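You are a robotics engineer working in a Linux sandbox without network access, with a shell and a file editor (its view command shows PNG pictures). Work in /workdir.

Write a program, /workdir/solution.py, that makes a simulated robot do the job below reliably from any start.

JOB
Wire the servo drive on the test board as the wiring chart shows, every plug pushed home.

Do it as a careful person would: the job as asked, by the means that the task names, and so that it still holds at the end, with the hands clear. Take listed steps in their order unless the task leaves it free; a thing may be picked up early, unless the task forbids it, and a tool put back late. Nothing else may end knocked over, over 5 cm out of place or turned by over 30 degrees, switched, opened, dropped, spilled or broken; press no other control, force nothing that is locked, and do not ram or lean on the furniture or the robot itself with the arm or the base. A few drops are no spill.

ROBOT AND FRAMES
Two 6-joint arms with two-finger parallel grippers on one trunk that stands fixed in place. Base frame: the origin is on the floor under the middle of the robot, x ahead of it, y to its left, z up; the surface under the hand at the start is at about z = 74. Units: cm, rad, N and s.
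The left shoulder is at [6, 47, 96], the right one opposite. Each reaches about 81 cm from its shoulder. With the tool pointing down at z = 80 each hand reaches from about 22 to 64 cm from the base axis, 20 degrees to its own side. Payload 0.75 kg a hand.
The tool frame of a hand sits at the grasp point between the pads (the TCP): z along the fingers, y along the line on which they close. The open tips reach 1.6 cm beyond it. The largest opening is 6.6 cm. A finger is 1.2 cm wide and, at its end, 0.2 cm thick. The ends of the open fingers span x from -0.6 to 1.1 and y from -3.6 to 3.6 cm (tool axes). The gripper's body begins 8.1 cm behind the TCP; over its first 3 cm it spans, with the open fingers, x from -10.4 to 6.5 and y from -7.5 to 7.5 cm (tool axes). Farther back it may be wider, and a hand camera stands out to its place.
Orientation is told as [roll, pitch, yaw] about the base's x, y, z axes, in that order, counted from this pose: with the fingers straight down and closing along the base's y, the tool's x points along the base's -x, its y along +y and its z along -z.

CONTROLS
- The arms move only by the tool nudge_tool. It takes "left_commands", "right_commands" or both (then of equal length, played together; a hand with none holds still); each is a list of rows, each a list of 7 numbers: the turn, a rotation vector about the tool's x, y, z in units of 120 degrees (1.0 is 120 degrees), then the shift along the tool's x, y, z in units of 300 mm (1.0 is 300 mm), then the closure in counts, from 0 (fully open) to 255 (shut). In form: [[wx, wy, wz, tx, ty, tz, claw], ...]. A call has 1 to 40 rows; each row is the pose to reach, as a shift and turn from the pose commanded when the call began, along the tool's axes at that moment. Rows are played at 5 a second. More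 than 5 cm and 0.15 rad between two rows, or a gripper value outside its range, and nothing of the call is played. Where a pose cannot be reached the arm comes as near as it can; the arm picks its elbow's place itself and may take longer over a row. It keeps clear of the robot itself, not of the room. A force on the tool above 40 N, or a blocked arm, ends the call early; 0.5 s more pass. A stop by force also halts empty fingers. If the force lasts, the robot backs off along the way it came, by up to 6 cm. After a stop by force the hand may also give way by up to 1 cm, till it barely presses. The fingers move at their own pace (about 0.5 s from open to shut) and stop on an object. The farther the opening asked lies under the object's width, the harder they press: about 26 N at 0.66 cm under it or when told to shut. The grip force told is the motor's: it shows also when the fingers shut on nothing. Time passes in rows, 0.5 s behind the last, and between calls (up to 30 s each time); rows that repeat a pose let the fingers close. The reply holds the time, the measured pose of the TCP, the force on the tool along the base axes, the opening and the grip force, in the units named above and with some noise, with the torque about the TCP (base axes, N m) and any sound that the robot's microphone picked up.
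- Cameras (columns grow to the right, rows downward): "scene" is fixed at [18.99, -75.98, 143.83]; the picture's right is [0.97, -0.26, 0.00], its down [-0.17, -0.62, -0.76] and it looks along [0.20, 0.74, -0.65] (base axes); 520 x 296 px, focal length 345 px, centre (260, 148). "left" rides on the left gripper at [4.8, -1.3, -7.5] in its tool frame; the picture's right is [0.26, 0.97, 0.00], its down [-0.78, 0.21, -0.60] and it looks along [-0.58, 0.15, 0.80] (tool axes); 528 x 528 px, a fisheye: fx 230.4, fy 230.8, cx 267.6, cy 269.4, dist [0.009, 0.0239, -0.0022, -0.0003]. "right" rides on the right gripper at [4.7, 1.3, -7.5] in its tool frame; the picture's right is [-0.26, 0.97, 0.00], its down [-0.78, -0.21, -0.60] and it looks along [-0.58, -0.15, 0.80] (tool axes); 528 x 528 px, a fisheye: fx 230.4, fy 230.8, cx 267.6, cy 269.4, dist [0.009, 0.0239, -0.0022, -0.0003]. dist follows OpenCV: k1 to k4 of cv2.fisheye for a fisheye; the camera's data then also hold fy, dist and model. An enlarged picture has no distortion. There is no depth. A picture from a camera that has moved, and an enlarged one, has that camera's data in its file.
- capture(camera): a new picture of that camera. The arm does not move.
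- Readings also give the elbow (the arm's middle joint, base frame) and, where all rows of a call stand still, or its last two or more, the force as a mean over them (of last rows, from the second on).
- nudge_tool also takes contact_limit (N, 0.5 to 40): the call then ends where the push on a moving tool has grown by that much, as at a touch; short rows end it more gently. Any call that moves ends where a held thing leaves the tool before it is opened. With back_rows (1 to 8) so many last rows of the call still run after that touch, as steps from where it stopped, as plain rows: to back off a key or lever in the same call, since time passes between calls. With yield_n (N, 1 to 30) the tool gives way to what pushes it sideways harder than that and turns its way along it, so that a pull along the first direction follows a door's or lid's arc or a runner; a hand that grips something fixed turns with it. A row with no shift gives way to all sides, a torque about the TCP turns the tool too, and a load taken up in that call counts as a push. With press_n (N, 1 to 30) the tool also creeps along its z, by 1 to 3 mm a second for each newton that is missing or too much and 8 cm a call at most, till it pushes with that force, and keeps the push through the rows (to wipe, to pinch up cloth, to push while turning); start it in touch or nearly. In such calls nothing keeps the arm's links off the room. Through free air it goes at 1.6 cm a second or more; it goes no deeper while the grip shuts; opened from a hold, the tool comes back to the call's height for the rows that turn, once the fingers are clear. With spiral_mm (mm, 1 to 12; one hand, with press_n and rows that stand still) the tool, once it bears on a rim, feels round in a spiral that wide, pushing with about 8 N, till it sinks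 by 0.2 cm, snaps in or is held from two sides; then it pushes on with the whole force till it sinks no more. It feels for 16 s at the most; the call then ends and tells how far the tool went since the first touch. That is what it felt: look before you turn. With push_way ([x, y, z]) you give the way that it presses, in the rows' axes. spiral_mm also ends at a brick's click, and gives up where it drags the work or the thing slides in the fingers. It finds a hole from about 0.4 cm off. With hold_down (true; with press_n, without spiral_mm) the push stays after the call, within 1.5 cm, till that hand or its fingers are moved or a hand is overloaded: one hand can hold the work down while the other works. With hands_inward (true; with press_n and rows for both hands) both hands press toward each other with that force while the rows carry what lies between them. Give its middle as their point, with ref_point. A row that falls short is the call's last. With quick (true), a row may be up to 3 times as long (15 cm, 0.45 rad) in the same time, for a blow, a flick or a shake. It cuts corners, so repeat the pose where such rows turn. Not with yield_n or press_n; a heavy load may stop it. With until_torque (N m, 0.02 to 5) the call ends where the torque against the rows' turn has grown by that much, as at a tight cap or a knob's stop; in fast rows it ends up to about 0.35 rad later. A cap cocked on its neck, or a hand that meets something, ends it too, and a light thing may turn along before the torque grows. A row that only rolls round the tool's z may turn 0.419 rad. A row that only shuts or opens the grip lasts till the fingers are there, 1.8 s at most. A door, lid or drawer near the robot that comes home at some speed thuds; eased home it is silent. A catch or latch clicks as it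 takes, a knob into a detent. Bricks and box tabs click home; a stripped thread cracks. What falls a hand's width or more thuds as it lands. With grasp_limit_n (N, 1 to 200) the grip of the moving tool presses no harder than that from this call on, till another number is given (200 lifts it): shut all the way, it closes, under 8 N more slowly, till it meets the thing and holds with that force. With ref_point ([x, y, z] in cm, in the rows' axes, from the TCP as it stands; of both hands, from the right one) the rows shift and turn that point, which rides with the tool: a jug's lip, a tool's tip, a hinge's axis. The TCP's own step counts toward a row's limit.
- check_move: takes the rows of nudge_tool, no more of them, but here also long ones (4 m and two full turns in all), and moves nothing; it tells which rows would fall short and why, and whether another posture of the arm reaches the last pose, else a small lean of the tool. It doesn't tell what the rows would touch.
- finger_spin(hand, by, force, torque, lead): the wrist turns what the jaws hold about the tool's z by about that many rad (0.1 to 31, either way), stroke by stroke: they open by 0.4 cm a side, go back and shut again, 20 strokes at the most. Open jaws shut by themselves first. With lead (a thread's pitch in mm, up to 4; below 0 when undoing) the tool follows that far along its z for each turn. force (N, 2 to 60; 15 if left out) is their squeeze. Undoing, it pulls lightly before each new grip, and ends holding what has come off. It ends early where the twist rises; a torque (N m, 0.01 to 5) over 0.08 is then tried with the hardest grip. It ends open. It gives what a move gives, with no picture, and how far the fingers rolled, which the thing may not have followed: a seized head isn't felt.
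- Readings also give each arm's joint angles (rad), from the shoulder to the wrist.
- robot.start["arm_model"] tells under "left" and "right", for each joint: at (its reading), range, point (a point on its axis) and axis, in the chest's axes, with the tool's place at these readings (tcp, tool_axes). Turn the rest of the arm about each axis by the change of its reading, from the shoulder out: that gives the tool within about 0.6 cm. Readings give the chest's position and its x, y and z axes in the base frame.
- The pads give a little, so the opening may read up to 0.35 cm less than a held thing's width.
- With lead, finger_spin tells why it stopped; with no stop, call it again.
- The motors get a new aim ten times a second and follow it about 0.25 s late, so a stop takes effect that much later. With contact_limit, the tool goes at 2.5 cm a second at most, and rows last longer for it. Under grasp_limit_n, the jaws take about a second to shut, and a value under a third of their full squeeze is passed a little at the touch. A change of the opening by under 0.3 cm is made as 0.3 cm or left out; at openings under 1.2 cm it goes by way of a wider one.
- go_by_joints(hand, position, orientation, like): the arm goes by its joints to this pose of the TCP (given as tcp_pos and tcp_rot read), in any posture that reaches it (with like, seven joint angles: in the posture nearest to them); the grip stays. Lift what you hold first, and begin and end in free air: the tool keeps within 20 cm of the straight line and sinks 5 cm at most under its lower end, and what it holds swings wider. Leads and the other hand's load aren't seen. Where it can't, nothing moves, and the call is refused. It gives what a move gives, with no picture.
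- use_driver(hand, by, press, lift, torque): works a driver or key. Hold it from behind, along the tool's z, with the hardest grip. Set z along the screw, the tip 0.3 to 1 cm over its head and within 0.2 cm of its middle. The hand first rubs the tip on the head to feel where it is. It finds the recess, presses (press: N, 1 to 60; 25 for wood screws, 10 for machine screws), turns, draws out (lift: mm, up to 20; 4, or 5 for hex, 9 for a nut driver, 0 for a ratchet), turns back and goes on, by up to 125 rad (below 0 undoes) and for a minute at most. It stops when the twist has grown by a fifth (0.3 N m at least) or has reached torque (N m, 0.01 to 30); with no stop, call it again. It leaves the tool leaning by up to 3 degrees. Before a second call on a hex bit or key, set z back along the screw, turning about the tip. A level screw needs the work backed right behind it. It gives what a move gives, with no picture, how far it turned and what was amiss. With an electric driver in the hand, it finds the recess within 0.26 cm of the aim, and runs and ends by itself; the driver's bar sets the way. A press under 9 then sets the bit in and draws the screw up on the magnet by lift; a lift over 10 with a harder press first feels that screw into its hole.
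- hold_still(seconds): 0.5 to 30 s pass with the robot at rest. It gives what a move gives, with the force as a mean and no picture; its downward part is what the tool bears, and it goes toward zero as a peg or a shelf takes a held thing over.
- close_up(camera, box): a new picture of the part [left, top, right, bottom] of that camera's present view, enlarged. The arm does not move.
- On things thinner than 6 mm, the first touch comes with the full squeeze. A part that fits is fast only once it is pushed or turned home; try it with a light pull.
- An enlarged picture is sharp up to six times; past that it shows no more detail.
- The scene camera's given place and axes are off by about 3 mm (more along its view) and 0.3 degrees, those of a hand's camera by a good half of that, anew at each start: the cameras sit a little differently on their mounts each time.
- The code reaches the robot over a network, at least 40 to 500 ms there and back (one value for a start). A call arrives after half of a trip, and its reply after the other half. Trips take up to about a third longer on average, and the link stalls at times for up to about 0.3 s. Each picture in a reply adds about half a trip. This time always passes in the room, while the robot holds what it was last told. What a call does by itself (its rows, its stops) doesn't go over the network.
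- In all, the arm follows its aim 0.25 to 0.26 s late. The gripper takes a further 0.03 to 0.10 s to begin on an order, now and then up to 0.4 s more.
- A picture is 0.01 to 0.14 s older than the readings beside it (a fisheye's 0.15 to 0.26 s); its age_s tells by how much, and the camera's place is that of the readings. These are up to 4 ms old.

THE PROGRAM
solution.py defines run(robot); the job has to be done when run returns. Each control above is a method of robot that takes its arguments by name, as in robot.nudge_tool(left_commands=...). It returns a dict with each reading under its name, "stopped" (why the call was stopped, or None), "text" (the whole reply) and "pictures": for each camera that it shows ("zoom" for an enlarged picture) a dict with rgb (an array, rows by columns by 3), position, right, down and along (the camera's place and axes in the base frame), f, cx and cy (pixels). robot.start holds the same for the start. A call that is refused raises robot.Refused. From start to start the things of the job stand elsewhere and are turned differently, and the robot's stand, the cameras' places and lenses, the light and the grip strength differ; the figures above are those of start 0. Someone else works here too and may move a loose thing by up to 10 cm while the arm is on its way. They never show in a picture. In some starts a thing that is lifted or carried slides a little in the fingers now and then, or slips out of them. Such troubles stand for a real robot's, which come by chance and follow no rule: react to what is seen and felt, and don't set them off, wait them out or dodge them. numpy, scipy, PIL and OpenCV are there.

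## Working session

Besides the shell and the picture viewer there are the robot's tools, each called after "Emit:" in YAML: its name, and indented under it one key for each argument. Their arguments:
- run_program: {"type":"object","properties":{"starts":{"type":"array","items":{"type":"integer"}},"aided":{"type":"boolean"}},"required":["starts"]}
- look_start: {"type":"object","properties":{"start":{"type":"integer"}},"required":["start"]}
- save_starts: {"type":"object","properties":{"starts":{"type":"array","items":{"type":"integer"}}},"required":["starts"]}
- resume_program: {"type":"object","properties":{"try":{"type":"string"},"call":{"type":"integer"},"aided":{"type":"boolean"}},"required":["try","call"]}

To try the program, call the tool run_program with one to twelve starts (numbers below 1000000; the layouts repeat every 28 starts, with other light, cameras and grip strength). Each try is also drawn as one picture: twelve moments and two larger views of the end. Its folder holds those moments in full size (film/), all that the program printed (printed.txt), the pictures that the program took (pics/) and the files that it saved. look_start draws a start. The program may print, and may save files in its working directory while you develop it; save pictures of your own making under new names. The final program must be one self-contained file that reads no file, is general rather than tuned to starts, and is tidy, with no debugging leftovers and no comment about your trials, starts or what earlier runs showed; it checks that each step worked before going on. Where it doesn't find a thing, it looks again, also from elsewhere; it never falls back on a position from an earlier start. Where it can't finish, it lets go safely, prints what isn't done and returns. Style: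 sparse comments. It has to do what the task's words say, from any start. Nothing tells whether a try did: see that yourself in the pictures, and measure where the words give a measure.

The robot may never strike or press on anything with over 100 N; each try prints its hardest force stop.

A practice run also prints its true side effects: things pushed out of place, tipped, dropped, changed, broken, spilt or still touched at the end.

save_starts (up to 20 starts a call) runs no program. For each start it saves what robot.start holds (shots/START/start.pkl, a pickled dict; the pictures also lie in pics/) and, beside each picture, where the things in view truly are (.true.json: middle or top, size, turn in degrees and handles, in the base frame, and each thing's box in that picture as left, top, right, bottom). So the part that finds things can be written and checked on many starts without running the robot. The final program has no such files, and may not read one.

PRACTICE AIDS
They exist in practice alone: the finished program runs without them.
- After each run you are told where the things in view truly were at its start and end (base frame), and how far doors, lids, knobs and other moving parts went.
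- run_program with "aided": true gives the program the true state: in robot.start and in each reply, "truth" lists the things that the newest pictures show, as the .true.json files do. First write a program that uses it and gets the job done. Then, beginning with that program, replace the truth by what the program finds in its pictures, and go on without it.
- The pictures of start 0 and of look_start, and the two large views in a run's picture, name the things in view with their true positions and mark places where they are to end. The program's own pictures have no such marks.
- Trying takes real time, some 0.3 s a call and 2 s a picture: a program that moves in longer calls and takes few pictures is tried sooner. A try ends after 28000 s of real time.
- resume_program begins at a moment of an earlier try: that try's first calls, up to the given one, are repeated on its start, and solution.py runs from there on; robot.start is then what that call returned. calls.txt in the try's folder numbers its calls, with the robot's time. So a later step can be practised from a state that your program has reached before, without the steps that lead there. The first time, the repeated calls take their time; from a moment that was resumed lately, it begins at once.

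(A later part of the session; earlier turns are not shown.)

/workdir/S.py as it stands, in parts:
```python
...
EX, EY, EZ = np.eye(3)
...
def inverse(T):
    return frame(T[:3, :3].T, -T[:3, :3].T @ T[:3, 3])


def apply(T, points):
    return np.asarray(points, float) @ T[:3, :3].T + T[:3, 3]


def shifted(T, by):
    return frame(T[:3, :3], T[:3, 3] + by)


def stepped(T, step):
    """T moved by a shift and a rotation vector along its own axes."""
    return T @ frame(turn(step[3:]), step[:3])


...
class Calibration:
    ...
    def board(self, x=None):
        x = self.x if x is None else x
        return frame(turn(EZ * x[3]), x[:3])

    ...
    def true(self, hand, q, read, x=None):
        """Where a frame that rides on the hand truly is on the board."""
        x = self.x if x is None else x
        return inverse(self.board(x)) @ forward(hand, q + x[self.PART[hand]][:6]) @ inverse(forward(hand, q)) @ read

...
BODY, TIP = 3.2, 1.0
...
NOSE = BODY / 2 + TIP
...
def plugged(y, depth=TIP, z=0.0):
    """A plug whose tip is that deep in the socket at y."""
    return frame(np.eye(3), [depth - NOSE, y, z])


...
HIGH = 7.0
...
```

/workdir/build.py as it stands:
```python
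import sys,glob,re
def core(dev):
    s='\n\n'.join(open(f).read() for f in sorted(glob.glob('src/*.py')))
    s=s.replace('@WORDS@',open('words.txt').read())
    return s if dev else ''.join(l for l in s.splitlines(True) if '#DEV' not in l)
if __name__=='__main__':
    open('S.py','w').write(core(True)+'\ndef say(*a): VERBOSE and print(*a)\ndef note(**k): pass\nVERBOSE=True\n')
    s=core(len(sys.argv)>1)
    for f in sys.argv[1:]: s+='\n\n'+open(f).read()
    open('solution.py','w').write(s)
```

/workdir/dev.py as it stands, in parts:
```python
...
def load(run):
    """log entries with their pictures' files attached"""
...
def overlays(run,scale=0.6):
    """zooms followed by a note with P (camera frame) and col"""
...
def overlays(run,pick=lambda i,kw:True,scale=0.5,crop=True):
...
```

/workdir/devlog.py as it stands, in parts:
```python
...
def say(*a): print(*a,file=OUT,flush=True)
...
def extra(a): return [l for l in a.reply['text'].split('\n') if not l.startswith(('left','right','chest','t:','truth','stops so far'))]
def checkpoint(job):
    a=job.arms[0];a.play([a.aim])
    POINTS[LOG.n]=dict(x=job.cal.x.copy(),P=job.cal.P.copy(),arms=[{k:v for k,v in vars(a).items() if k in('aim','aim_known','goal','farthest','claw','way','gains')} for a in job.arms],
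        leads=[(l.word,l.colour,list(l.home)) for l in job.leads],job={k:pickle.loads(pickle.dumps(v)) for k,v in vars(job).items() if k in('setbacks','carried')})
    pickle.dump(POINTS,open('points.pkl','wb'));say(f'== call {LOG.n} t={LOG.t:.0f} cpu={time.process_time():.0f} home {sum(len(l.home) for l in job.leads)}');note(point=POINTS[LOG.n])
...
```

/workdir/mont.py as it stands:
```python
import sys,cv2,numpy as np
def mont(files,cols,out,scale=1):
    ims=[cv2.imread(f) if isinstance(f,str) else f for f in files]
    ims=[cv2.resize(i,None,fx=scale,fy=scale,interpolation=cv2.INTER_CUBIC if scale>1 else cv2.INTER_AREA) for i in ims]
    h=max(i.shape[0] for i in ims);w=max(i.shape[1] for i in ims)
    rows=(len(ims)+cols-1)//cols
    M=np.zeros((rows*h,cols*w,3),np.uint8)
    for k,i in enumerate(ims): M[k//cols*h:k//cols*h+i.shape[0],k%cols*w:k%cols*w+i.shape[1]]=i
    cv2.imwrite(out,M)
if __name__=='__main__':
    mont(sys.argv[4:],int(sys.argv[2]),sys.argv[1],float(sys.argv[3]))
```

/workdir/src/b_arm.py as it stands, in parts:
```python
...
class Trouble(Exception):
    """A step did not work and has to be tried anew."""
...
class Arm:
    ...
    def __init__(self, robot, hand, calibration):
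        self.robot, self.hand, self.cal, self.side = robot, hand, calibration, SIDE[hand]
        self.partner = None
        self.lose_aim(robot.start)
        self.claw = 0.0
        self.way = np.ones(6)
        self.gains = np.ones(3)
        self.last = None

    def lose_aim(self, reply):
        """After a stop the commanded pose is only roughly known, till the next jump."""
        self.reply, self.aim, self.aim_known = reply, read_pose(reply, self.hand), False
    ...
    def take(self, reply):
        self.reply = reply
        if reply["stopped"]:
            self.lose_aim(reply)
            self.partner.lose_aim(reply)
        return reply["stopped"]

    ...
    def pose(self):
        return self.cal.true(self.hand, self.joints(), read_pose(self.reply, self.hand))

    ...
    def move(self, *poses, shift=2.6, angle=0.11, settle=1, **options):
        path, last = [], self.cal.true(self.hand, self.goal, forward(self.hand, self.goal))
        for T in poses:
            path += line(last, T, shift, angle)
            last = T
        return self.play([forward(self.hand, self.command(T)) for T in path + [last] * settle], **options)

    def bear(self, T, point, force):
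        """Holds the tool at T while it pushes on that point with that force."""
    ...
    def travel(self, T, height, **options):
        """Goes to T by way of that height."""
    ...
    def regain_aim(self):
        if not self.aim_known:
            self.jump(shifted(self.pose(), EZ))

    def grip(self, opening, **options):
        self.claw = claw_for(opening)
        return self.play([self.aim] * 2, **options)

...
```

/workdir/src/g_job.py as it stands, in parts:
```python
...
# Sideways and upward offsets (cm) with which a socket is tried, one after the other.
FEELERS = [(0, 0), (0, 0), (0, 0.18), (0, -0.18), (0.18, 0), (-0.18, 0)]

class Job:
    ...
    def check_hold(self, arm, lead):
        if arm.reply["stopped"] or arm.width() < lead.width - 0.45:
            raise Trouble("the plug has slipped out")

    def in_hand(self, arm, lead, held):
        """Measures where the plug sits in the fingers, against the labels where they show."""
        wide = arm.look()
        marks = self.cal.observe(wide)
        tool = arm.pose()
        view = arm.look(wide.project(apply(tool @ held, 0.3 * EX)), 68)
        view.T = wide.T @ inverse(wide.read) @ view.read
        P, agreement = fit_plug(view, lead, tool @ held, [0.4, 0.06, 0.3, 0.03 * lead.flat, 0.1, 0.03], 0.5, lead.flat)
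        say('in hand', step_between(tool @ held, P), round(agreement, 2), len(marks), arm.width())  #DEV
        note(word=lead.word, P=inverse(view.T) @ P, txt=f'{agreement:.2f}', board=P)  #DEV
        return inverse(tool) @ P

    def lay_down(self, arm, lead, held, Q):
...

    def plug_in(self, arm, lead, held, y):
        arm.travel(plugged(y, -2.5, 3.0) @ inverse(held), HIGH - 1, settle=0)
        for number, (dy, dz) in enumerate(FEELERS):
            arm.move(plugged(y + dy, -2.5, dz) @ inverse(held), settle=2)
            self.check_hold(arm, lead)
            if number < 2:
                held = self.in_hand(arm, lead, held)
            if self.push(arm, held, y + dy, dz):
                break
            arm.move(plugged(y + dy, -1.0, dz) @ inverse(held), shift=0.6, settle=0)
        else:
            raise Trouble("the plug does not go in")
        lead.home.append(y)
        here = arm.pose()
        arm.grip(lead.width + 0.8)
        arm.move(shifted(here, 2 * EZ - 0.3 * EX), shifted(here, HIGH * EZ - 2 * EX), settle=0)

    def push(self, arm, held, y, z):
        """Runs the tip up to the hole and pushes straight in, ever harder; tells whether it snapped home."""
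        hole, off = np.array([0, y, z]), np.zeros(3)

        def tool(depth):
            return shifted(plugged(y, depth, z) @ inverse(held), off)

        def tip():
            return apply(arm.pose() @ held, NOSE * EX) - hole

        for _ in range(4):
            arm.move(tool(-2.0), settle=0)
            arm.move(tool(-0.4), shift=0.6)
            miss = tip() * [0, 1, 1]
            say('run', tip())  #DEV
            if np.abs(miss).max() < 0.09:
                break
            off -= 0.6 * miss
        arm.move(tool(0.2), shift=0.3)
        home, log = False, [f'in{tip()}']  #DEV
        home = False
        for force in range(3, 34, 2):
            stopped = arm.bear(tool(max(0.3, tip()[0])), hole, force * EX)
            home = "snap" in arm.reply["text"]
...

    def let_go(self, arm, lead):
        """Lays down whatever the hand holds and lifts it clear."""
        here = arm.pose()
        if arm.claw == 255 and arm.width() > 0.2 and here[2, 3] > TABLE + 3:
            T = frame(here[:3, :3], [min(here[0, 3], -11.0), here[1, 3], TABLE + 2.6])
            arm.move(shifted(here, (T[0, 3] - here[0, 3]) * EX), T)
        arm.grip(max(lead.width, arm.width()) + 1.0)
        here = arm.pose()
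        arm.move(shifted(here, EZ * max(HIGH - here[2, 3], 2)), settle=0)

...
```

```bash
cd /workdir && for s in 13 16 19 3 8; do echo "--- $s"; grep -v "^  \|^\[\|^ \[\|seat\|chart" runs/017_start$s/o.txt | cut -c1-230; done; head -c 1500 shots/8/pics/000_scene.true.json
```

```text
--- 13
== call 27 t=60 cpu=9 home 0
PLAN blue -9.2 left [0.3, 0, 0, -0.55, 1.3, 0.0] (array([-15.  ,  15.21]), np.float64(1.57))
close [ 0.06 -0.06 -0.08 -0.   -0.01  0.  ] 0.95 0.86
along [(-0.55, 0.0), (-0.1, 0.01), (-1.0, 0.01), (0.35, 0.03)]
down [ 0.06  0.17 -0.04  0.    0.    0.01] dz 0.02 [ 1.99 -3.11  4.1 ] None
grip 1.44 None
== call 45 t=97 cpu=11 home 0
PLAN blue -9.2 right [0.47, 0, 0, -0.55, 1.3, 0.0] direct
close [ 0.03  0.04 -0.05  0.   -0.   -0.01] 0.4 0.74
along [(-0.55, 0.0), (-0.1, 0.01), (-1.0, 0.01)]
down [-0.03  0.12  0.08 -0.    0.   -0.  ] dz -0.06 [ -8.67 -19.47   5.3 ] None
grip 1.44 None
in hand [ 0.02 -0.01 -0.06  0.    0.03  0.01] 0.69 7 1.44
(0, 0) 0 [-0.45  0.07 -0.07] [ 0.13 -0.08 -0.01] [ 0.2  -0.01 -0.02] [ 0.36 -0.01 -0.02] [ 0.52  0.03 -0.01] []
(0.12, 0) 0 [-0.48  0.06 -0.03] [ 0.15  0.11 -0.06] [ 0.21  0.08 -0.06] [ 0.46  0.02 -0.  ] [ 0.56  0.01 -0.02] []
(-0.12, 0) 0 [-0.44 -0.06  0.04] [ 0.08 -0.1  -0.07] [ 0.17 -0.05 -0.04] [ 0.18 -0.04 -0.05] [ 0.37  0.01 -0.01] []
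(0, 0.12) 0 [-0.48  0.05  0.09] [ 0.12 -0.09  0.03] [ 0.18 -0.05  0.01] [ 0.2  -0.04 -0.  ] [ 0.37 -0.   -0.02] []
(0, -0.12) 0 [-0.41 -0.02 -0.1 ] [ 0.03 -0.07 -0.19] [ 0.04 -0.04 -0.21] [ 0.04 -0.04 -0.21] [ 0.05 -0.03 -0.21] []
(0.24, 0) 0 [-0.41  0.25 -0.03] [ 0.11  0.13 -0.06] [ 0.3   0.05 -0.03] [0.43 0.03 0.02] [0.59 0.04 0.01] []
(-0.24, 0) 1 [-0.41 -0.2   0.06] [ 0.02 -0.17 -0.09] [ 0.02 -0.17 -0.1 ] [ 0.04 -0.17 -0.11] [ 0.03 -0.16 -0.11] []
(0, 0.24) 1 [-0.41  0.06  0.2 ] [ 0.05 -0.03  0.15] [0.12 0.01 0.08] [ 0.19 -0.    0.03] [0.34 0.02 0.05] []
(0, -0.24) 1 [-0.45 -0.01 -0.27] [ 0.04 -0.02 -0.29] [ 0.05  0.01 -0.31] [ 0.06  0.03 -0.32] [ 0.06  0.02 -0.33] []
(0, 0.4) 0 [-0.49 -0.    0.46] [ 0.02 -0.02  0.3 ] [ 0.03 -0.01  0.29] [ 0.04 -0.01  0.29] [ 0.04 -0.01  0.28] []
(0, -0.4) 0 [-0.52 -0.05 -0.46] [ 0.04 -0.01 -0.45] [ 0.05 -0.   -0.46] [ 0.06 -0.01 -0.47] [ 0.06  0.   -0.47] []
in hand [-0.01 -0.01  0.02  0.    0.    0.  ] 0.64 7 1.44
SPIRAL [0.02 0.25 0.02] [ 0.88  0.   -0.09] 17.6 [ 1.5   0.39 -2.3 ] ['the right tool went since the first touch: [0.93, -0.47, 0.13]', 'stopped in row 2 (right hand): it sank and bears again, or is held from two sides; the comman
in hand [-0.23  0.01 -0.    0.    0.13  0.  ] 0.66 7 1.48
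SPIRAL [ 0.01 -0.04  0.36] [0.6  0.05 0.04] 6.1 [1.21 2.2  2.5 ] ['the right tool went since the first touch: [0.63, -0.22, -0.02]', 'stopped in row 2 (right hand): it sank and bears again, or is held from two sides; the commanded
in hand [ 0.01 -0.   -0.08  0.    0.12  0.  ] 0.69 7 1.44
SPIRAL [-0.05  0.03 -0.35] [ 0.2   0.38 -0.6 ] 17.5 [-13.34 -11.85   1.8 ] ['the right tool went since the first touch: [0.18, 0.17, -0.06]']
in hand [-0.19  0.03  0.05 -0.   -0.04 -0.01] 0.67 8 1.44
SPIRAL [-0.01 -0.25  0.24] [ 0.87  0.07 -0.04] 11.3 [-1.1  0.   3.8] ['the right tool went since the first touch: [0.52, 0.0, -0.05]', 'stopped in row 2 (right hand): it sank and bears again, or is held from two sides; the command
in hand [ 0.23  0.06 -0.14  0.    0.06  0.  ] 0.37 8 1.44
END t=368 calls 175
--- 16
== call 27 t=50 cpu=9 home 0
PLAN black 9.2 left [0.38, 0.13, 0, -0.55, 0.9, 0.0] direct
close [ 0.03 -0.28 -0.01  0.   -0.    0.01] 0.36 1.04
along [(-0.55, 0.0), (-1.0, 0.01)]
down [ 0.22 -0.03 -0.13  0.01  0.01  0.01] dz 0.03 [1.6 1.1 9.3] None
grip 2.1 None
in hand [ 0.4   0.06 -0.02 -0.02 -0.04 -0.  ] 0.54 6 2.1
(0, 0) 1 [-0.48  0.05 -0.02] [ 0.05 -0.03 -0.04] [ 0.35  0.15 -0.04] [ 0.4   0.11 -0.06] [ 0.45  0.09 -0.07] []
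(0.12, 0) 1 [-0.61  0.14 -0.  ] [ 0.16  0.15 -0.13] [ 0.31  0.17 -0.05] [ 0.33  0.16 -0.05] [ 0.36  0.15 -0.07] []
(-0.12, 0) 0 [-0.51 -0.09 -0.05] [ 0.21 -0.04 -0.07] [ 0.48  0.06 -0.02] [ 0.58  0.06 -0.04] [ 0.66  0.05 -0.06] []
(0, 0.12) 0 [-0.52 -0.02  0.09] [0.16 0.   0.15] [0.41 0.1  0.06] [0.45 0.1  0.06] [0.54 0.08 0.05] []
(0, -0.12) 1 [-0.53 -0.02 -0.11] [ 0.1   0.1  -0.21] [ 0.34  0.17 -0.15] [ 0.35  0.18 -0.16] [ 0.35  0.18 -0.16] []
(0.24, 0) 0 [-0.6   0.3  -0.08] [0.13 0.27 0.02] [0.29 0.35 0.04] [0.28 0.36 0.03] [0.29 0.37 0.01] []
(-0.24, 0) 1 [-0.56 -0.28 -0.06] [ 0.09 -0.22 -0.14] [ 0.41  0.02 -0.03] [ 0.64  0.07 -0.04] [ 0.71  0.07 -0.04] []
(0, 0.24) 0 [-0.51  0.01  0.17] [ 0.22 -0.02  0.29] [0.28 0.03 0.31] [0.29 0.03 0.29] [0.3  0.04 0.28] []
(0, -0.24) 1 [-0.43  0.06 -0.19] [ 0.17 -0.01 -0.28] [ 0.3   0.04 -0.27] [ 0.31  0.04 -0.29] [ 0.32  0.05 -0.29] []
(0, 0.4) 0 [-0.53  0.06  0.44] [ 0.16 -0.03  0.37] [ 0.28 -0.01  0.39] [ 0.27 -0.01  0.39] [0.28 0.   0.38] []
(0, -0.4) 0 [-0.44 -0.05 -0.38] [ 0.1   0.14 -0.41] [ 0.3   0.18 -0.41] [ 0.31  0.18 -0.41] [ 0.32  0.19 -0.42] []
in hand [ 0.09  0.04 -0.12  0.01  0.01 -0.01] 0.68 7 2.06
SPIRAL [-0.07  0.28  0.01] [ 1.23  0.02 -0.28] 5.3 [-0.9 -0.3  4. ] ['the left tool went since the first touch: [0.52, -0.01, -0.15]', 'stopped in row 2 (left hand): it sank and bears again, or is held from two sides; the commande
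in hand [ 0.3   0.   -0.5  -0.01  0.13  0.  ] 0.58 7 2.06
SPIRAL [-0.07  0.19  0.36] [0.86 0.11 0.13] 9.4 [ 0.6 -1.1  1.4] ['the left tool went since the first touch: [0.56, 0.27, 0.02]', 'stopped in row 2 (left hand): it sank and bears again, or is held from two sides; the commanded pos
in hand [-0.04 -0.02 -0.08 -0.   -0.05 -0.01] 0.31 6 2.1
SPIRAL [-0.16 -0.   -0.38] [3.17 0.14 0.82] 13.4 [0.3 0.2 0.3] ['the left tool went since the first touch: [2.82, 0.36, 1.51]', 'stopped in row 2 (left hand): it sank and bears again, or is held from two sides; the commanded pose 
in hand [-0.13  0.03  0.06  0.    0.   -0.02] 0.12 6 2.06
SPIRAL [-0.08 -0.41  0.29] [ 3.04 -1.2   0.16] 19.2 [-12.79   4.04   7.2 ] ['the left tool went since the first touch: [0.08, -0.49, 0.36]']
in hand [-0.14 -0.    0.17 -0.   -0.03 -0.  ] 0.24 7 2.06
END t=281 calls 159
--- 19
== call 27 t=50 cpu=9 home 0
PLAN green -4.6 right [0.3, 0, 0, -0.55, 1.3, 0.0] direct
close [ 0.    0.04 -0.1   0.    0.   -0.02] 0.61 0.76
along [(-0.55, 0.0), (-0.1, 0.01), (-1.0, 0.01), (0.35, 0.03)]
down [ 0.19 -0.06 -0.08  0.    0.01  0.  ] dz 0.02 [-0.58 -3.29 10.3 ] None
grip 1.46 None
in hand [-0.01 -0.05  0.03 -0.   -0.03  0.02] 0.8 7 1.46
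(0, 0) 1 [-0.55 -0.07 -0.06] [ 0.07 -0.03  0.01] [0.22 0.03 0.01] [ 0.23  0.03 -0.  ] [ 0.23  0.05 -0.  ] []
(0.12, 0) 0 [-0.6   0.14  0.05] [ 0.08  0.1  -0.06] [ 0.14  0.09 -0.09] [0.38 0.08 0.03] [0.54 0.1  0.01] []
(-0.12, 0) 0 [-0.54 -0.12 -0.04] [ 0.05 -0.08 -0.07] [ 0.12 -0.02 -0.03] [0.3  0.06 0.03] [0.49 0.06 0.05] []
(0, 0.12) 0 [-0.53 -0.02  0.16] [0.11 0.01 0.01] [ 0.16 -0.   -0.  ] [0.31 0.05 0.08] [0.47 0.07 0.06] []
(0, -0.12) 0 [-0.55 -0.04 -0.12] [ 0.04  0.   -0.22] [ 0.05  0.02 -0.23] [ 0.05  0.04 -0.23] [ 0.06  0.04 -0.26] []
(0.24, 0) 0 [-0.52  0.31 -0.03] [ 0.03  0.19 -0.  ] [ 0.07  0.18 -0.02] [ 0.19  0.11 -0.01] [0.56 0.1  0.05] []
(-0.24, 0) 0 [-0.53 -0.24  0.03] [ 0.01 -0.29 -0.1 ] [ 0.02 -0.27 -0.09] [ 0.02 -0.26 -0.09] [ 0.06 -0.25 -0.09] []
(0, 0.24) 0 [-0.54 -0.04  0.22] [ 0.05 -0.02  0.16] [ 0.09 -0.    0.12] [0.14 0.01 0.1 ] [0.19 0.05 0.07] []
(0, -0.24) 1 [-0.55  0.07 -0.23] [ 0.05 -0.   -0.23] [ 0.05  0.   -0.23] [ 0.06  0.01 -0.23] [ 0.07  0.02 -0.24] []
(0, 0.4) 1 [-0.53 -0.06  0.43] [0.01 0.06 0.32] [0.02 0.07 0.32] [0.03 0.09 0.31] [0.03 0.09 0.3 ] []
(0, -0.4) 2 [-0.61 -0.05 -0.39] [ 0.03  0.01 -0.39] [ 0.04  0.02 -0.38] [ 0.04  0.03 -0.39] [ 0.05  0.04 -0.4 ] []
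in hand [ 0.02 -0.01 -0.03 -0.   -0.03 -0.01] 0.71 6 1.46
SPIRAL [-0.17  0.3   0.  ] [ 0.29  0.73 -0.46] 9.7 [2.16 2.25 0.7 ] ['the right tool went since the first touch: [0.32, 0.08, -0.11]', 'stopped in row 2 (right hand): the force on the tool passed its limit at 40 N (the readings ar
in hand [-0.25  0.03  0.06  0.   -0.12 -0.01] 0.74 6 1.46
SPIRAL [-0.19  0.08  0.32] [ 1.18  0.06 -0.27] 5.7 [-1.73 -1.16  3.5 ] ['the right tool went since the first touch: [0.96, 0.0, -0.23]', 'heard: snap', 'stopped in row 2 (right hand): the force on the tool passed its limit at 40 N
in hand [ 0.48 -0.01 -0.08  0.   -0.03  0.02] 0.45 6 1.46
SPIRAL [-0.49  0.21 -0.4 ] [-0.39  0.63 -0.47] 6.9 [3.09 3.52 0.2 ] ['the right tool went since the first touch: [0.15, 0.21, 0.21]', 'stopped in row 2 (right hand): the force on the tool passed its limit at 40 N (the readings are
in hand [ 0.42 -0.03 -0.57  0.   -0.   -0.01] 0.73 7 1.46
SPIRAL [-0.08 -0.19  0.24] [ 1.13  0.09 -0.25] 5.6 [-3.6  -3.71  1.1 ] ['the right tool went since the first touch: [0.78, 0.01, -0.29]', 'heard: snap', 'stopped in row 2 (right hand): it sank and bears again, or is held from two 
in hand [-0. -0.  0. -0. -0.  0.] 0.0 8 0.0
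END t=251 calls 157
--- 3
== call 27 t=49 cpu=9 home 0
PLAN yellow 4.6 right [0.47, 0, 0, -0.55, 1.3, 0.0] direct
close [ 0.14  0.09  0.08  0.    0.01 -0.  ] 0.67 1.04
along [(-0.55, 0.0), (-0.1, 0.01), (-1.0, 0.01), (0.35, 0.03)]
down [ 0.03 -0.05  0.02  0.   -0.   -0.  ] dz -0.03 [-0.71 -0.69  5.4 ] None
grip 1.48 None
in hand [ 0.23 -0.04 -0.22 -0.   -0.04 -0.  ] 0.78 6 1.48
(0, 0) 2 [-0.53  0.   -0.02] [0.06 0.08 0.01] [ 0.38 -0.13 -0.  ] [ 0.43 -0.08 -0.01] [ 0.69 -0.04 -0.02] []
(0.12, 0) 0 [-0.48  0.18  0.01] [0.13 0.24 0.06] [0.27 0.19 0.03] [0.27 0.2  0.02] [0.29 0.23 0.  ] []
(-0.12, 0) 1 [-0.59 -0.12  0.  ] [ 0.14 -0.2   0.05] [ 0.25 -0.23  0.08] [ 0.26 -0.21  0.05] [ 0.27 -0.19  0.04] []
(0, 0.12) 0 [-0.53 -0.03  0.17] [ 0.11 -0.1   0.11] [ 0.28 -0.16  0.09] [ 0.28 -0.17  0.05] [ 0.28 -0.14  0.04] []
(0, -0.12) 0 [-0.55 -0.01 -0.14] [ 0.08 -0.02 -0.16] [ 0.28 -0.08 -0.07] [ 0.29 -0.07 -0.09] [ 0.66 -0.07 -0.12] []
(0.24, 0) 2 [-0.48  0.25 -0.02] [0.04 0.2  0.06] [0.2  0.14 0.01] [ 0.2   0.15 -0.02] [ 0.22  0.18 -0.03] []
(-0.24, 0) 1 [-0.48 -0.21 -0.01] [ 0.17 -0.27 -0.03] [ 0.19 -0.27 -0.04] [ 0.2  -0.27 -0.05] [ 0.21 -0.26 -0.07] []
(0, 0.24) 2 [-0.5  -0.01  0.14] [0.17 0.02 0.17] [0.18 0.03 0.17] [0.21 0.02 0.11] [ 0.59 -0.06  0.01] []
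(0, -0.24) 0 [-0.53  0.07 -0.19] [ 0.06  0.01 -0.23] [ 0.19 -0.   -0.23] [ 0.21  0.03 -0.24] [ 0.21  0.02 -0.25] []
(0, 0.4) 0 [-0.54 -0.    0.43] [ 0.11 -0.08  0.38] [ 0.18 -0.11  0.36] [ 0.18 -0.09  0.35] [ 0.21 -0.08  0.28] []
(0, -0.4) 0 [-0.55 -0.02 -0.41] [ 0.14  0.04 -0.35] [ 0.19 -0.02 -0.36] [ 0.2  -0.03 -0.5 ] [ 0.22 -0.1  -0.74] []
in hand [ 0.07  0.02 -0.08 -0.   -0.03  0.01] 0.77 6 1.48
SPIRAL [-0.12  0.29  0.09] [ 0.54  0.63 -0.35] 17.8 [-5.51 18.96  1.4 ] ['the right tool went since the first touch: [0.29, -0.34, -0.07]']
in hand [-0.23  0.01  0.02  0.01  0.03  0.02] 0.81 6 1.52
SPIRAL [-0.02  0.01  0.39] [ 0.88  0.15 -0.22] 6.6 [-26.41 -20.64  -3.2 ] ['the right tool went since the first touch: [0.62, -0.42, -0.27]']
in hand [-0.12  0.03 -0.05  0.    0.08  0.01] 0.77 6 1.52
SPIRAL [-0.16 -0.01 -0.33] [ 0.35  0.68 -0.36] 5.9 [-12.18 -17.78   1.  ] ['the right tool went since the first touch: [0.07, 0.4, 0.18]', 'stopped in row 2 (right hand): the force on the tool passed its limit at 40 N (the reading
in hand [-0.08  0.    0.03  0.   -0.03 -0.02] 0.78 6 1.48
SPIRAL [-0.09 -0.26  0.21] [ 0.42  0.06 -0.06] 3.5 [-12.62 -22.48  -1.4 ] ['the right tool went since the first touch: [0.08, 0.0, -0.04]', 'stopped in row 2 (right hand): the force on the tool passed its limit at 40 N (the readin
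in hand [ 0.01 -0.03 -0.03 -0.    0.   -0.01] 0.79 6 1.48
END t=265 calls 163
--- 8
== call 27 t=60 cpu=9 home 0
PLAN red 0.0 left [0.3, 0, 0, -0.55, 1.3, 0.0] direct
close [ 0.11 -0.01 -0.08  0.   -0.   -0.01] 0.7 0.88
along [(-0.55, 0.0), (-0.1, 0.01), (-1.0, 0.01), (0.35, 0.03)]
down [-0.01  0.13 -0.13 -0.    0.    0.  ] dz 0.13 [-0.39 -0.5   5.2 ] None
grip 1.46 None
in hand [ 0.01 -0.06  0.08 -0.   -0.13 -0.  ] 0.68 6 1.46
(0, 0) 1 [-0.51  0.07  0.03] [ 0.1  -0.02  0.07] [ 0.19 -0.01  0.06] [ 0.19 -0.01 -0.02] [ 0.21  0.   -0.02] []
(0.12, 0) 0 [-0.6   0.2   0.01] [0.08 0.03 0.04] [0.2  0.07 0.02] [0.2  0.08 0.01] [0.32 0.07 0.05] []
(-0.12, 0) 2 [-0.48 -0.04 -0.04] [ 0.02 -0.13 -0.01] [ 0.09 -0.08  0.01] [0.43 0.03 0.02] [ 0.53  0.04 -0.  ] []
(0, 0.12) 0 [-0.47 -0.    0.18] [ 0.09 -0.04  0.09] [0.22 0.02 0.04] [0.3  0.08 0.03] [0.45 0.07 0.04] []
(0, -0.12) 0 [-0.48 -0.01 -0.07] [ 0.05 -0.06 -0.17] [ 0.15  0.   -0.17] [ 0.17 -0.   -0.2 ] [ 0.46  0.05 -0.15] []
(0.24, 0) 0 [-0.51  0.21  0.02] [ 0.04  0.14 -0.05] [ 0.12  0.1  -0.1 ] [ 0.13  0.11 -0.11] [ 0.29  0.08 -0.12] []
(-0.24, 0) 0 [-0.61 -0.26  0.01] [-0.02 -0.27 -0.06] [-0.01 -0.29 -0.1 ] [-0.01 -0.29 -0.11] [ 0.01 -0.29 -0.12] []
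(0, 0.24) 1 [-0.56 -0.03  0.28] [-0.01 -0.08  0.2 ] [-0.   -0.08  0.19] [ 0.01 -0.07  0.17] [ 0.02 -0.07  0.16] []
(0, -0.24) 2 [-0.5  -0.05 -0.3 ] [ 0.04 -0.08 -0.25] [ 0.14 -0.01 -0.2 ] [ 0.32  0.05 -0.2 ] [ 0.45  0.08 -0.21] []
(0, 0.4) 0 [-0.59 -0.01  0.35] [-0.03 -0.12  0.31] [-0.01 -0.13  0.29] [-0.01 -0.13  0.27] [-0.   -0.12  0.26] []
(0, -0.4) 0 [-0.56 -0.01 -0.33] [ 0.03  0.02 -0.41] [ 0.13  0.05 -0.3 ] [ 0.2   0.06 -0.3 ] [ 0.3   0.06 -0.27] []
in hand [-0.07 -0.04  0.04  0.   -0.12 -0.01] 0.66 7 1.46
SPIRAL [-0.09  0.21  0.06] [ 0.54 -0.08 -0.65] 5.7 [-0.2 -0.1  2. ] ['the left tool went since the first touch: [0.5, -0.02, -0.59]', 'stopped in row 2 (left hand): the force on the tool passed its limit at 40 N (the readings are 
in hand [-0.02  0.01 -0.04 -0.    0.02 -0.01] 0.7 7 1.46
SPIRAL [-0.    0.06  0.25] [ 0.63 -0.1  -0.25] 5.6 [ 12.43 -13.58   5.3 ] ['the left tool went since the first touch: [0.46, -0.06, -0.3]', 'stopped in row 2 (left hand): the force on the tool passed its limit at 40 N (the reading
in hand [ 0.39  0.01 -0.31 -0.    0.08 -0.  ] 0.69 6 1.46
SPIRAL [-0.12 -0.06 -0.3 ] [ 2.18 -0.15  1.19] 9.2 [-13.04  14.38  -0.5 ] ['the left tool went since the first touch: [2.28, 0.33, 1.85]', 'stopped in row 2 (left hand): it sank and bears again, or is held from two sides; the comm
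in hand [ 0.04 -0.03  0.06  0.   -0.02  0.02] 0.19 5 1.46
SPIRAL [-0.1  -0.25  0.29] [ 1.85 -0.9   0.02] 5.3 [ 5.97 -7.04  0.3 ] ['the left tool went since the first touch: [-0.06, -0.38, -0.14]', 'stopped in row 2 (left hand): the force on the tool passed its limit at 40 N (the readings
in hand [-0.02 -0.01  0.03 -0.    0.   -0.01] 0.2 5 1.46
END t=304 calls 159
{"time_s": 0.0, "things": [{"name": "black lead", "centre": [40.7, 7.0, 74.3], "corners": [[41.7, 24.0, 74.7], [41.7, 24.0, 74.7], [39.6, -10.0, 74.7], [39.6, -10.0, 74.7]], "top_z": 74.7, "box": [235, 155, 273, 208]}, {"name": "black plug", "centre": [41.8, 26.3, 74.7], "size": [2.2, 1.5, 5.0], "yaw": -3.0, "tilt": 90, "foot_top_z": [74.0, 75.5], "box": [229, 149, 238, 157]}, {"name": "black plug", "centre": [39.5, -12.3, 74.7], "size": [2.2, 1.5, 5.0], "yaw": 177.0, "tilt": 90, "foot_top_z": [74.0, 75.5], "box": [270, 207, 285, 222]}, {"name": "yellow lead", "centre": [32.9, 2.0, 74.3], "corners": [[34.9, -14.8, 74.7], [30.8, 18.9, 74.7], [30.8, 18.9, 74.7], [34.9, -14.8, 74.7]], "top_z": 74.7, "box": [205, 168, 262, 224]}, {"name": "yellow plug", "centre": [30.5, 21.2, 74.7], "size": [1.6, 1.4, 5.0], "yaw": 7.0, "tilt": 90, "foot_top_z": [74.0, 75.4], "box": [198, 161, 207, 169]}, {"name": "yellow plug", "centre": [35.3, -17.1, 74.7], "size": [1.6, 1.4, 5.0], "yaw": -172.0, "tilt": 90, "foot_top_z": [74.0, 75.4], "box": [262, 223, 277, 238]}, {"name": "blue lead", "centre": [36.3, 13.2, 74.4], "corners": [[37.1, 30.2, 74.8], [37.1, 30.2, 74.8], [35.3, -3.8, 74.8], [35.3, -3.8, 74.8]], "top_z": 74.8, "box": [216, 151, 247, 200]}, {"name": "blue plug", "centre": [37.2, 32.6, 74.8], "size": [1.6, 1.6, 5.1], "yaw": -3.0, "tilt": 90, "foot_top_z": [73.9, 75.7], "box": [211, 145, 218, 152]}, {"name": "blue plug", "centre":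 [35.3, -6.1, 74.8], "size": [1.6, 1.6, 5.1], "yaw": 179.
```

```bash
cd /workdir && cat > z1.py <<'E'
import dev,cv2,numpy as np,sys
from mont import mont
ims=[]
for run,w in (('runs/015_start8','KEYS'),('runs/015_start0','KEYS')):
    log=dev.load(run);p=None;k=0
    for n,kw,e in log:
        if n=='close_up': p=list(e['pictures'].values())[0]
        if n=='note' and 'board' in kw and kw['word']==w and p['file']:
            k+=1
            if k in (1,3,5,7): 
                im=cv2.imread(p['file']);ims.append((255*(im/255.)**0.7).astype(np.uint8))
mont(ims,3,'v/a.png',0.9)
E
python3 z1.py
```

```text
(no output)
```

View /workdir/v/a.png

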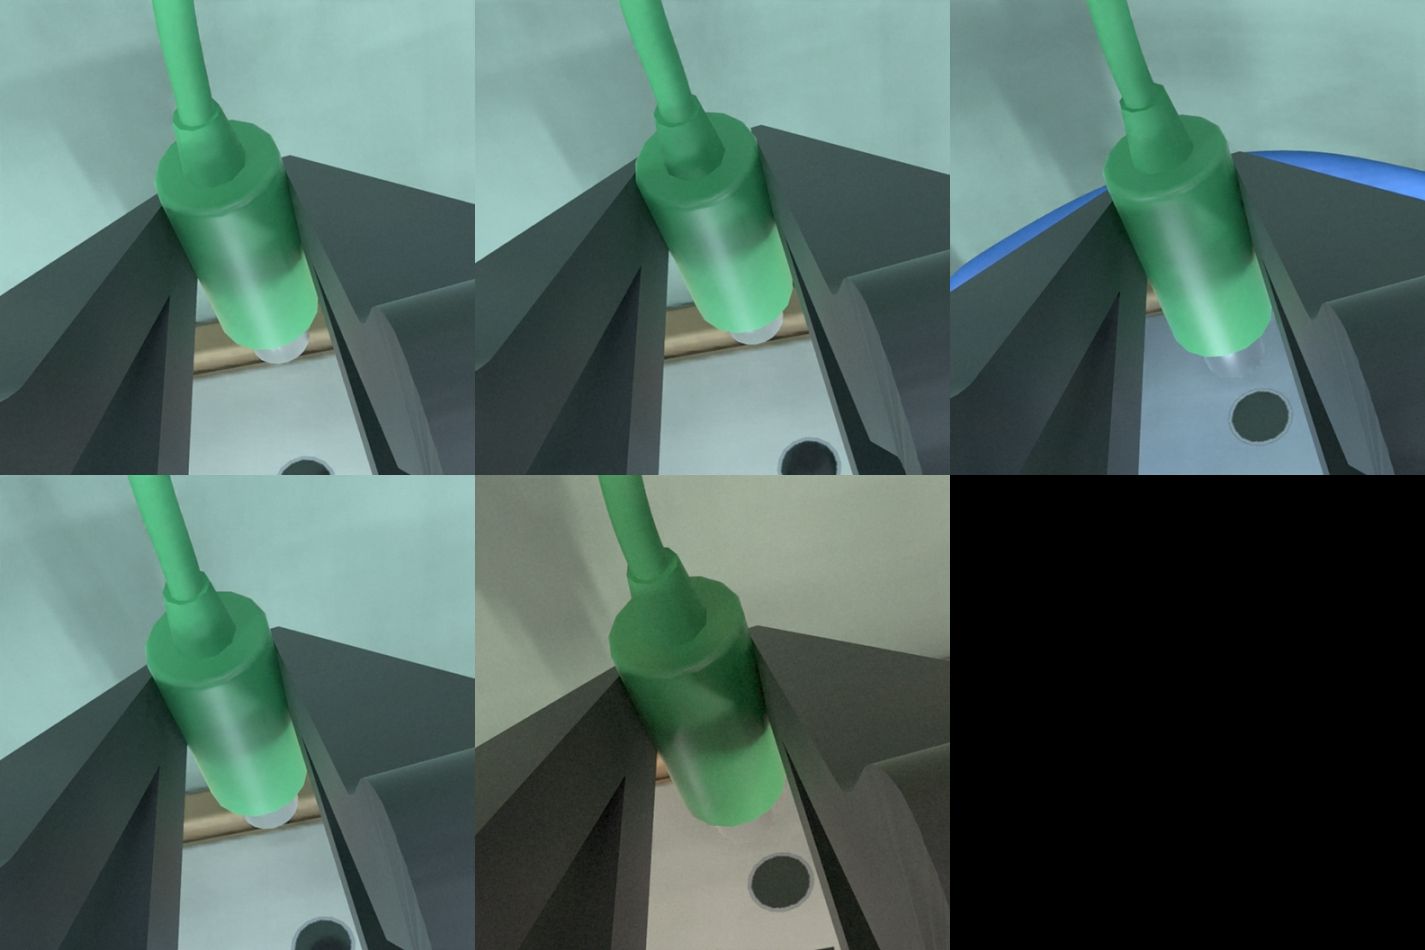

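```bash
cd /workdir && cat > z2.py <<'E'
import pickle,numpy as np
log=pickle.load(open('runs/015_start3/log.pkl','rb'))
k=[i for i,(n,kw,e) in enumerate(log) if n=='note' and 'board' in kw][2]
for n,kw,e in log[k-2:k+30]:
    tr=e.get('truth')
    print(n,e.get('t'),[ (t['centre'],t['yaw'],t['tilt']) for t in tr if t['name']=='black plug'] if tr else None, e.get('left_gripper_width'),e.get('left_gripper_force'))
print([t['name'] for t in tr])
E
python3 z2.py; tail -30 runs/015_start3/printed.txt
```

```text
capture None [([42.0, 24.4, 77.9], -89.0, 89), ([41.2, -6.5, 74.7], -159.0, 90)] None None
close_up None [([42.0, 24.4, 77.9], -89.0, 89), ([41.2, -6.5, 74.7], -159.0, 90)] None None
note None None None None
nudge_tool 168.8 [([42.6, 24.3, 77.8], -89.0, 86), ([41.2, -6.5, 74.7], -159.0, 90)] 2.07 26.9
nudge_tool 170.2 [([44.2, 24.2, 77.7], -89.0, 86), ([41.2, -6.5, 74.7], -159.0, 90)] 2.07 27.0
nudge_tool 170.9 [([42.5, 24.4, 77.7], -89.0, 86), ([41.2, -6.5, 74.7], -159.0, 90)] 2.07 27.1
nudge_tool 172.5 [([44.5, 24.1, 79.1], -89.0, 87), ([41.2, -6.5, 74.7], -159.0, 90)] 2.07 26.5
nudge_tool 173.2 [([42.6, 24.5, 77.7], -89.0, 86), ([41.2, -6.5, 74.7], -159.0, 90)] 2.07 27.1
nudge_tool 174.6 [([44.1, 24.4, 77.5], -89.0, 86), ([41.2, -6.5, 74.7], -159.0, 90)] 2.07 27.3
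nudge_tool 175.4 [([42.4, 24.6, 77.7], -89.0, 86), ([41.2, -6.5, 74.7], -159.0, 90)] 2.07 26.8
nudge_tool 176.9 [([44.5, 24.4, 79.2], -89.0, 87), ([41.2, -6.5, 74.7], -159.0, 90)] 2.07 27.1
nudge_tool 178.5 [([44.8, 24.5, 77.5], -89.0, 86), ([41.2, -6.5, 74.7], -159.0, 90)] 2.07 26.8
nudge_tool 179.5 [([44.8, 24.5, 77.5], -89.0, 86), ([41.2, -6.5, 74.7], -159.0, 90)] 2.07 27.1
nudge_tool 180.4 [([44.8, 24.5, 77.6], -89.0, 86), ([41.2, -6.5, 74.7], -159.0, 90)] 2.07 27.2
nudge_tool 181.4 [([44.8, 24.6, 77.6], -89.0, 85), ([41.2, -6.5, 74.7], -159.0, 90)] 2.07 27.0
nudge_tool 182.4 [([44.8, 24.7, 77.7], -89.0, 85), ([41.2, -6.5, 74.7], -159.0, 90)] 2.07 27.2
nudge_tool 183.3 [([44.8, 24.3, 77.6], -89.0, 86), ([41.2, -6.5, 74.7], -159.0, 90)] 2.07 26.9
nudge_tool 184.5 [([43.4, 24.4, 77.2], -89.0, 86), ([41.2, -6.5, 74.7], -159.0, 90)] 2.07 27.1
nudge_tool 185.6 [([41.8, 24.3, 77.3], -89.0, 86), ([41.2, -6.5, 74.7], -159.0, 90)] 2.07 27.2
capture None [([41.8, 24.3, 77.3], -89.0, 86), ([41.2, -6.5, 74.7], -159.0, 90)] None None
close_up None [([41.8, 24.3, 77.3], -89.0, 86), ([41.2, -6.5, 74.7], -159.0, 90)] None None
note None None None None
nudge_tool 186.7 [([42.0, 24.4, 77.2], -90.0, 86), ([41.2, -6.5, 74.7], -159.0, 90)] 2.07 27.1
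nudge_tool 188.4 [([44.3, 23.9, 78.8], -90.0, 87), ([41.2, -6.5, 74.7], -159.0, 90)] 2.07 27.0
nudge_tool 189.2 [([42.4, 24.6, 77.3], -90.0, 86), ([41.2, -6.5, 74.7], -158.0, 90)] 2.07 27.2
nudge_tool 190.8 [([44.3, 24.3, 78.5], -90.0, 92), ([41.2, -6.5, 74.7], -158.0, 90)] 2.07 27.5
nudge_tool 191.5 [([42.4, 24.5, 77.2], -90.0, 91), ([41.2, -6.5, 74.7], -158.0, 90)] 2.07 26.9
nudge_tool 193.3 [([44.4, 24.2, 78.6], -90.0, 92), ([41.2, -6.5, 74.7], -158.0, 90)] 2.07 27.3
nudge_tool 194.0 [([42.4, 24.7, 77.2], -90.0, 91), ([41.2, -6.5, 74.7], -158.0, 90)] 2.07 26.9
nudge_tool 195.6 [([44.0, 24.7, 77.4], -90.0, 91), ([41.2, -6.5, 74.7], -158.0, 90)] 2.07 27.0
nudge_tool 197.4 [([44.8, 24.4, 78.2], -90.0, 91), ([41.2, -6.5, 74.7], -158.0, 90)] 2.07 27.1
nudge_tool 198.3 [([44.9, 24.5, 78.2], -90.0, 91), ([41.2, -6.5, 74.7], -158.0, 90)] 2.07 26.9
['black lead', 'black plug', 'black plug', 'yellow lead', 'yellow plug', 'yellow plug', 'blue lead', 'blue plug', 'blue plug', 'green lead', 'green plug', 'green plug', 'red lead', 'red plug', 'red plug', 'wiring chart']
Not done: the blue lead is not home in a PEDAL socket.
```

```bash
cd /workdir && grep -B3 "not where" runs/015_start0/o.txt | grep "PLAN\|close" | head -12; cat > z3.py <<'E'
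import dev,cv2,numpy as np,sys
from mont import mont
ims=dev.overlays('runs/015_start0',lambda i,kw:kw['word']=='POWER' and 'board' not in kw,0.6)
mont(ims[:12],4,'v/a.png',1)
E
python3 z3.py
```

```text
PLAN black 9.2 left [0.3, 0, 0, -0.55, 1.3, 0.0] direct
close [0.3  0.17 0.01 0.   0.   0.06] 0.1 0.26
PLAN black 25.87 left [0.3, 0, 0, -0.55, 1.3, 0.0] direct
close [ 0.08 -0.15  0.02 -0.   -0.    0.07] 0.13 -0.41
PLAN black 25.87 left [0.3, 0, 0, -0.55, 1.3, 0.0] direct
close [ 0.02 -0.04  0.   -0.   -0.    0.04] 0.04 -0.26
PLAN black 25.87 left [0.3, 0, 0, -0.55, 1.3, 0.0] direct
close [0.14 0.23 0.   0.   0.   0.01] 0.21 -0.36
PLAN black 9.2 left [0.3, 0, 0, -0.55, 1.3, 0.0] direct
close [ 0.26  0.19  0.    0.   -0.    0.04] 0.25 0.38
PLAN black 25.87 left [0.3, 0, 0, -0.55, 1.3, 0.0] direct
close [ 0.26  0.19 -0.01 -0.   -0.    0.04] 0.25 0.31
```

View /workdir/v/a.png

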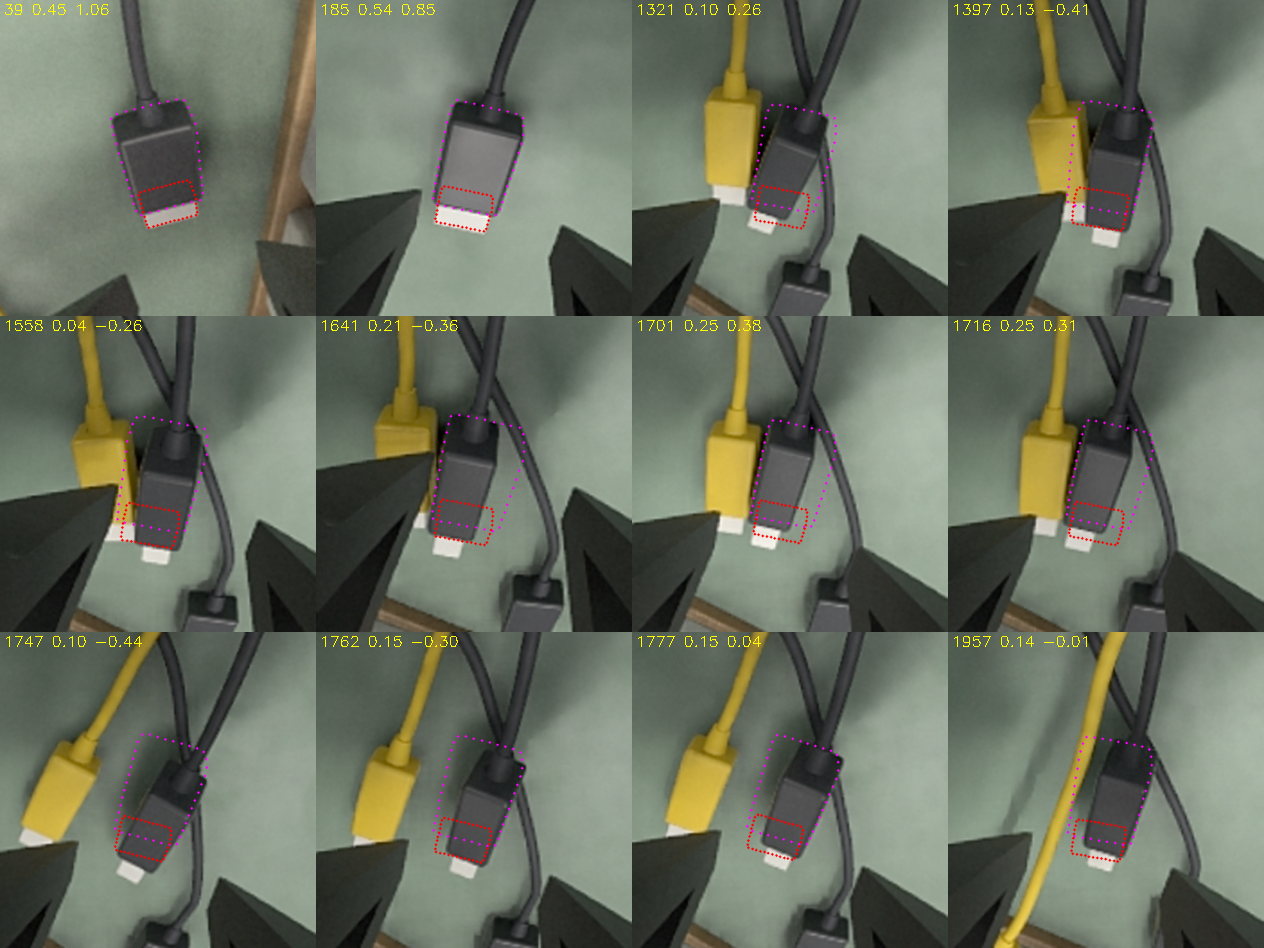

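```bash
cd /workdir && python3 - <<'E'
import re
s=open('src/b_arm.py').read()
s=s.replace("""        self.last = None

    def lose_aim""","""        self.last = None
        self.snapped = False

    def lose_aim""")
s=s.replace("""        self.reply = reply
        if reply["stopped"]:""","""        self.reply = reply
        self.snapped |= "snap" in reply["text"]
        if reply["stopped"]:""")
open('src/b_arm.py','w').write(s)
s=open('src/g_job.py').read()
a=s.index("    def plug_in(");b=s.index("    def let_go(")
s=s[:a]+'''    def plug_in(self, arm, lead, held, y):
        arm.travel(plugged(y, -2.5, 3.0) @ inverse(held), HIGH - 1, settle=0)
        off, measure = np.zeros(3), True
        arm.snapped = False
        for number, (dy, dz) in enumerate(FEELERS):
            if measure or number == 1:
                arm.move(plugged(y, -2.5, 1.0) @ inverse(held), plugged(y, -2.0) @ inverse(held), shift=1.0, settle=2)
                self.check_hold(arm, lead)
                held = self.in_hand(arm, lead, held)
            force = self.push(arm, lead, held, np.array([0, y + dy, dz]), off)
            if arm.snapped:
                break
            measure = force > 9
            arm.move(shifted(arm.pose(), -2.2 * EX), shift=0.6, settle=0)
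            self.check_hold(arm, lead)
            arm.regain_aim()
        else:
            raise Trouble("the plug does not go in")
        lead.home.append(y)
        here = arm.pose()
        arm.grip(lead.width + 0.8)
        arm.move(shifted(here, 2 * EZ - 0.3 * EX), shifted(here, HIGH * EZ - 2 * EX), settle=0)

    def push(self, arm, lead, held, hole, off):
        """Runs the tip up to the hole and pushes straight in, ever harder; returns the greatest force."""

        def tool(depth, up=0.0):
            return shifted(plugged(hole[1], depth, hole[2] + up) @ inverse(held), off)

        def at(x):
            return apply(arm.pose() @ held, x * EX) - hole

        for _ in range(4):
            arm.move(tool(-2.5, 1.0), tool(-1.5), tool(-0.35), shift=0.7)
            miss = at(NOSE) * [0, 1, 1]
            say('  run', at(NOSE), true(arm, lead, hole))  #DEV
            if np.abs(miss).max() < 0.08:
                break
            off -= miss * (1 if np.abs(miss).max() > 0.15 else 0.5)
        arm.move(tool(0.2), shift=0.3)
        say('  in', at(NOSE), true(arm, lead, hole))  #DEV
        drift = np.zeros(3)
        for force in range(3, 40, 3):
            stopped = arm.bear(shifted(tool(np.clip(at(NOSE)[0], 0.3, TIP)), drift), hole, force * EX)
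            depth = at(NOSE)[0]
            say(f'  F{force}', at(NOSE), at(-0.5)[1:], np.round(arm.force()), true(arm, lead, hole), extra(arm) or '')  #DEV
            if arm.snapped or stopped or depth < (0.1 if force < 15 else 0.35) and force >= 9 or depth > TIP + 0.6:
                break
            if depth > 0.3:
                drift -= 0.6 * at(-0.5) * [0, 1, 1]
        if not stopped:
            arm.bear(tool(min(depth, TIP)), hole, 0 * EX)
        say('push', force, round(depth, 2), 'SNAP' * arm.snapped)  #DEV
        return force

'''+s[b:]
s=s.replace("        return inverse(tool) @ P\n","        return inverse(tool) @ stepped(P, [-0.25 * lead.flat, 0, 0, 0, 0, 0])\n")
s=s.replace("FEELERS = [(0, 0), (0, 0), (0, 0.18), (0, -0.18), (0.18, 0), (-0.18, 0)]","FEELERS = [(0, 0), (0, 0), (0, 0.2), (0, -0.2), (0.2, 0), (-0.2, 0)]")
open('src/g_job.py','w').write(s)
s=open('devlog.py').read()
s=s.replace("def checkpoint(job):\n","""def true(a,lead,hole):
    tr=[t for t in a.reply.get('truth') or [] if t['name']==lead.colour+' plug']
    if not tr: return ''
    B=inverse(a.cal.board());t=min(tr,key=lambda t:np.linalg.norm(apply(B,t['centre'])-hole))
    return f"T{apply(B,t['centre'])-hole*[0,1,0]+[2.5,0,0]} {t['yaw']+90-np.degrees(a.cal.x[3]):.0f} {t['tilt']}"
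CAP=900
def checkpoint(job):
    if LOG.t>CAP: raise Trouble('time cap')
""")
open('devlog.py','w').write(s)
E
python3 build.py devlog.py && python3 -c "import solution"
```

```text
(no output)
```

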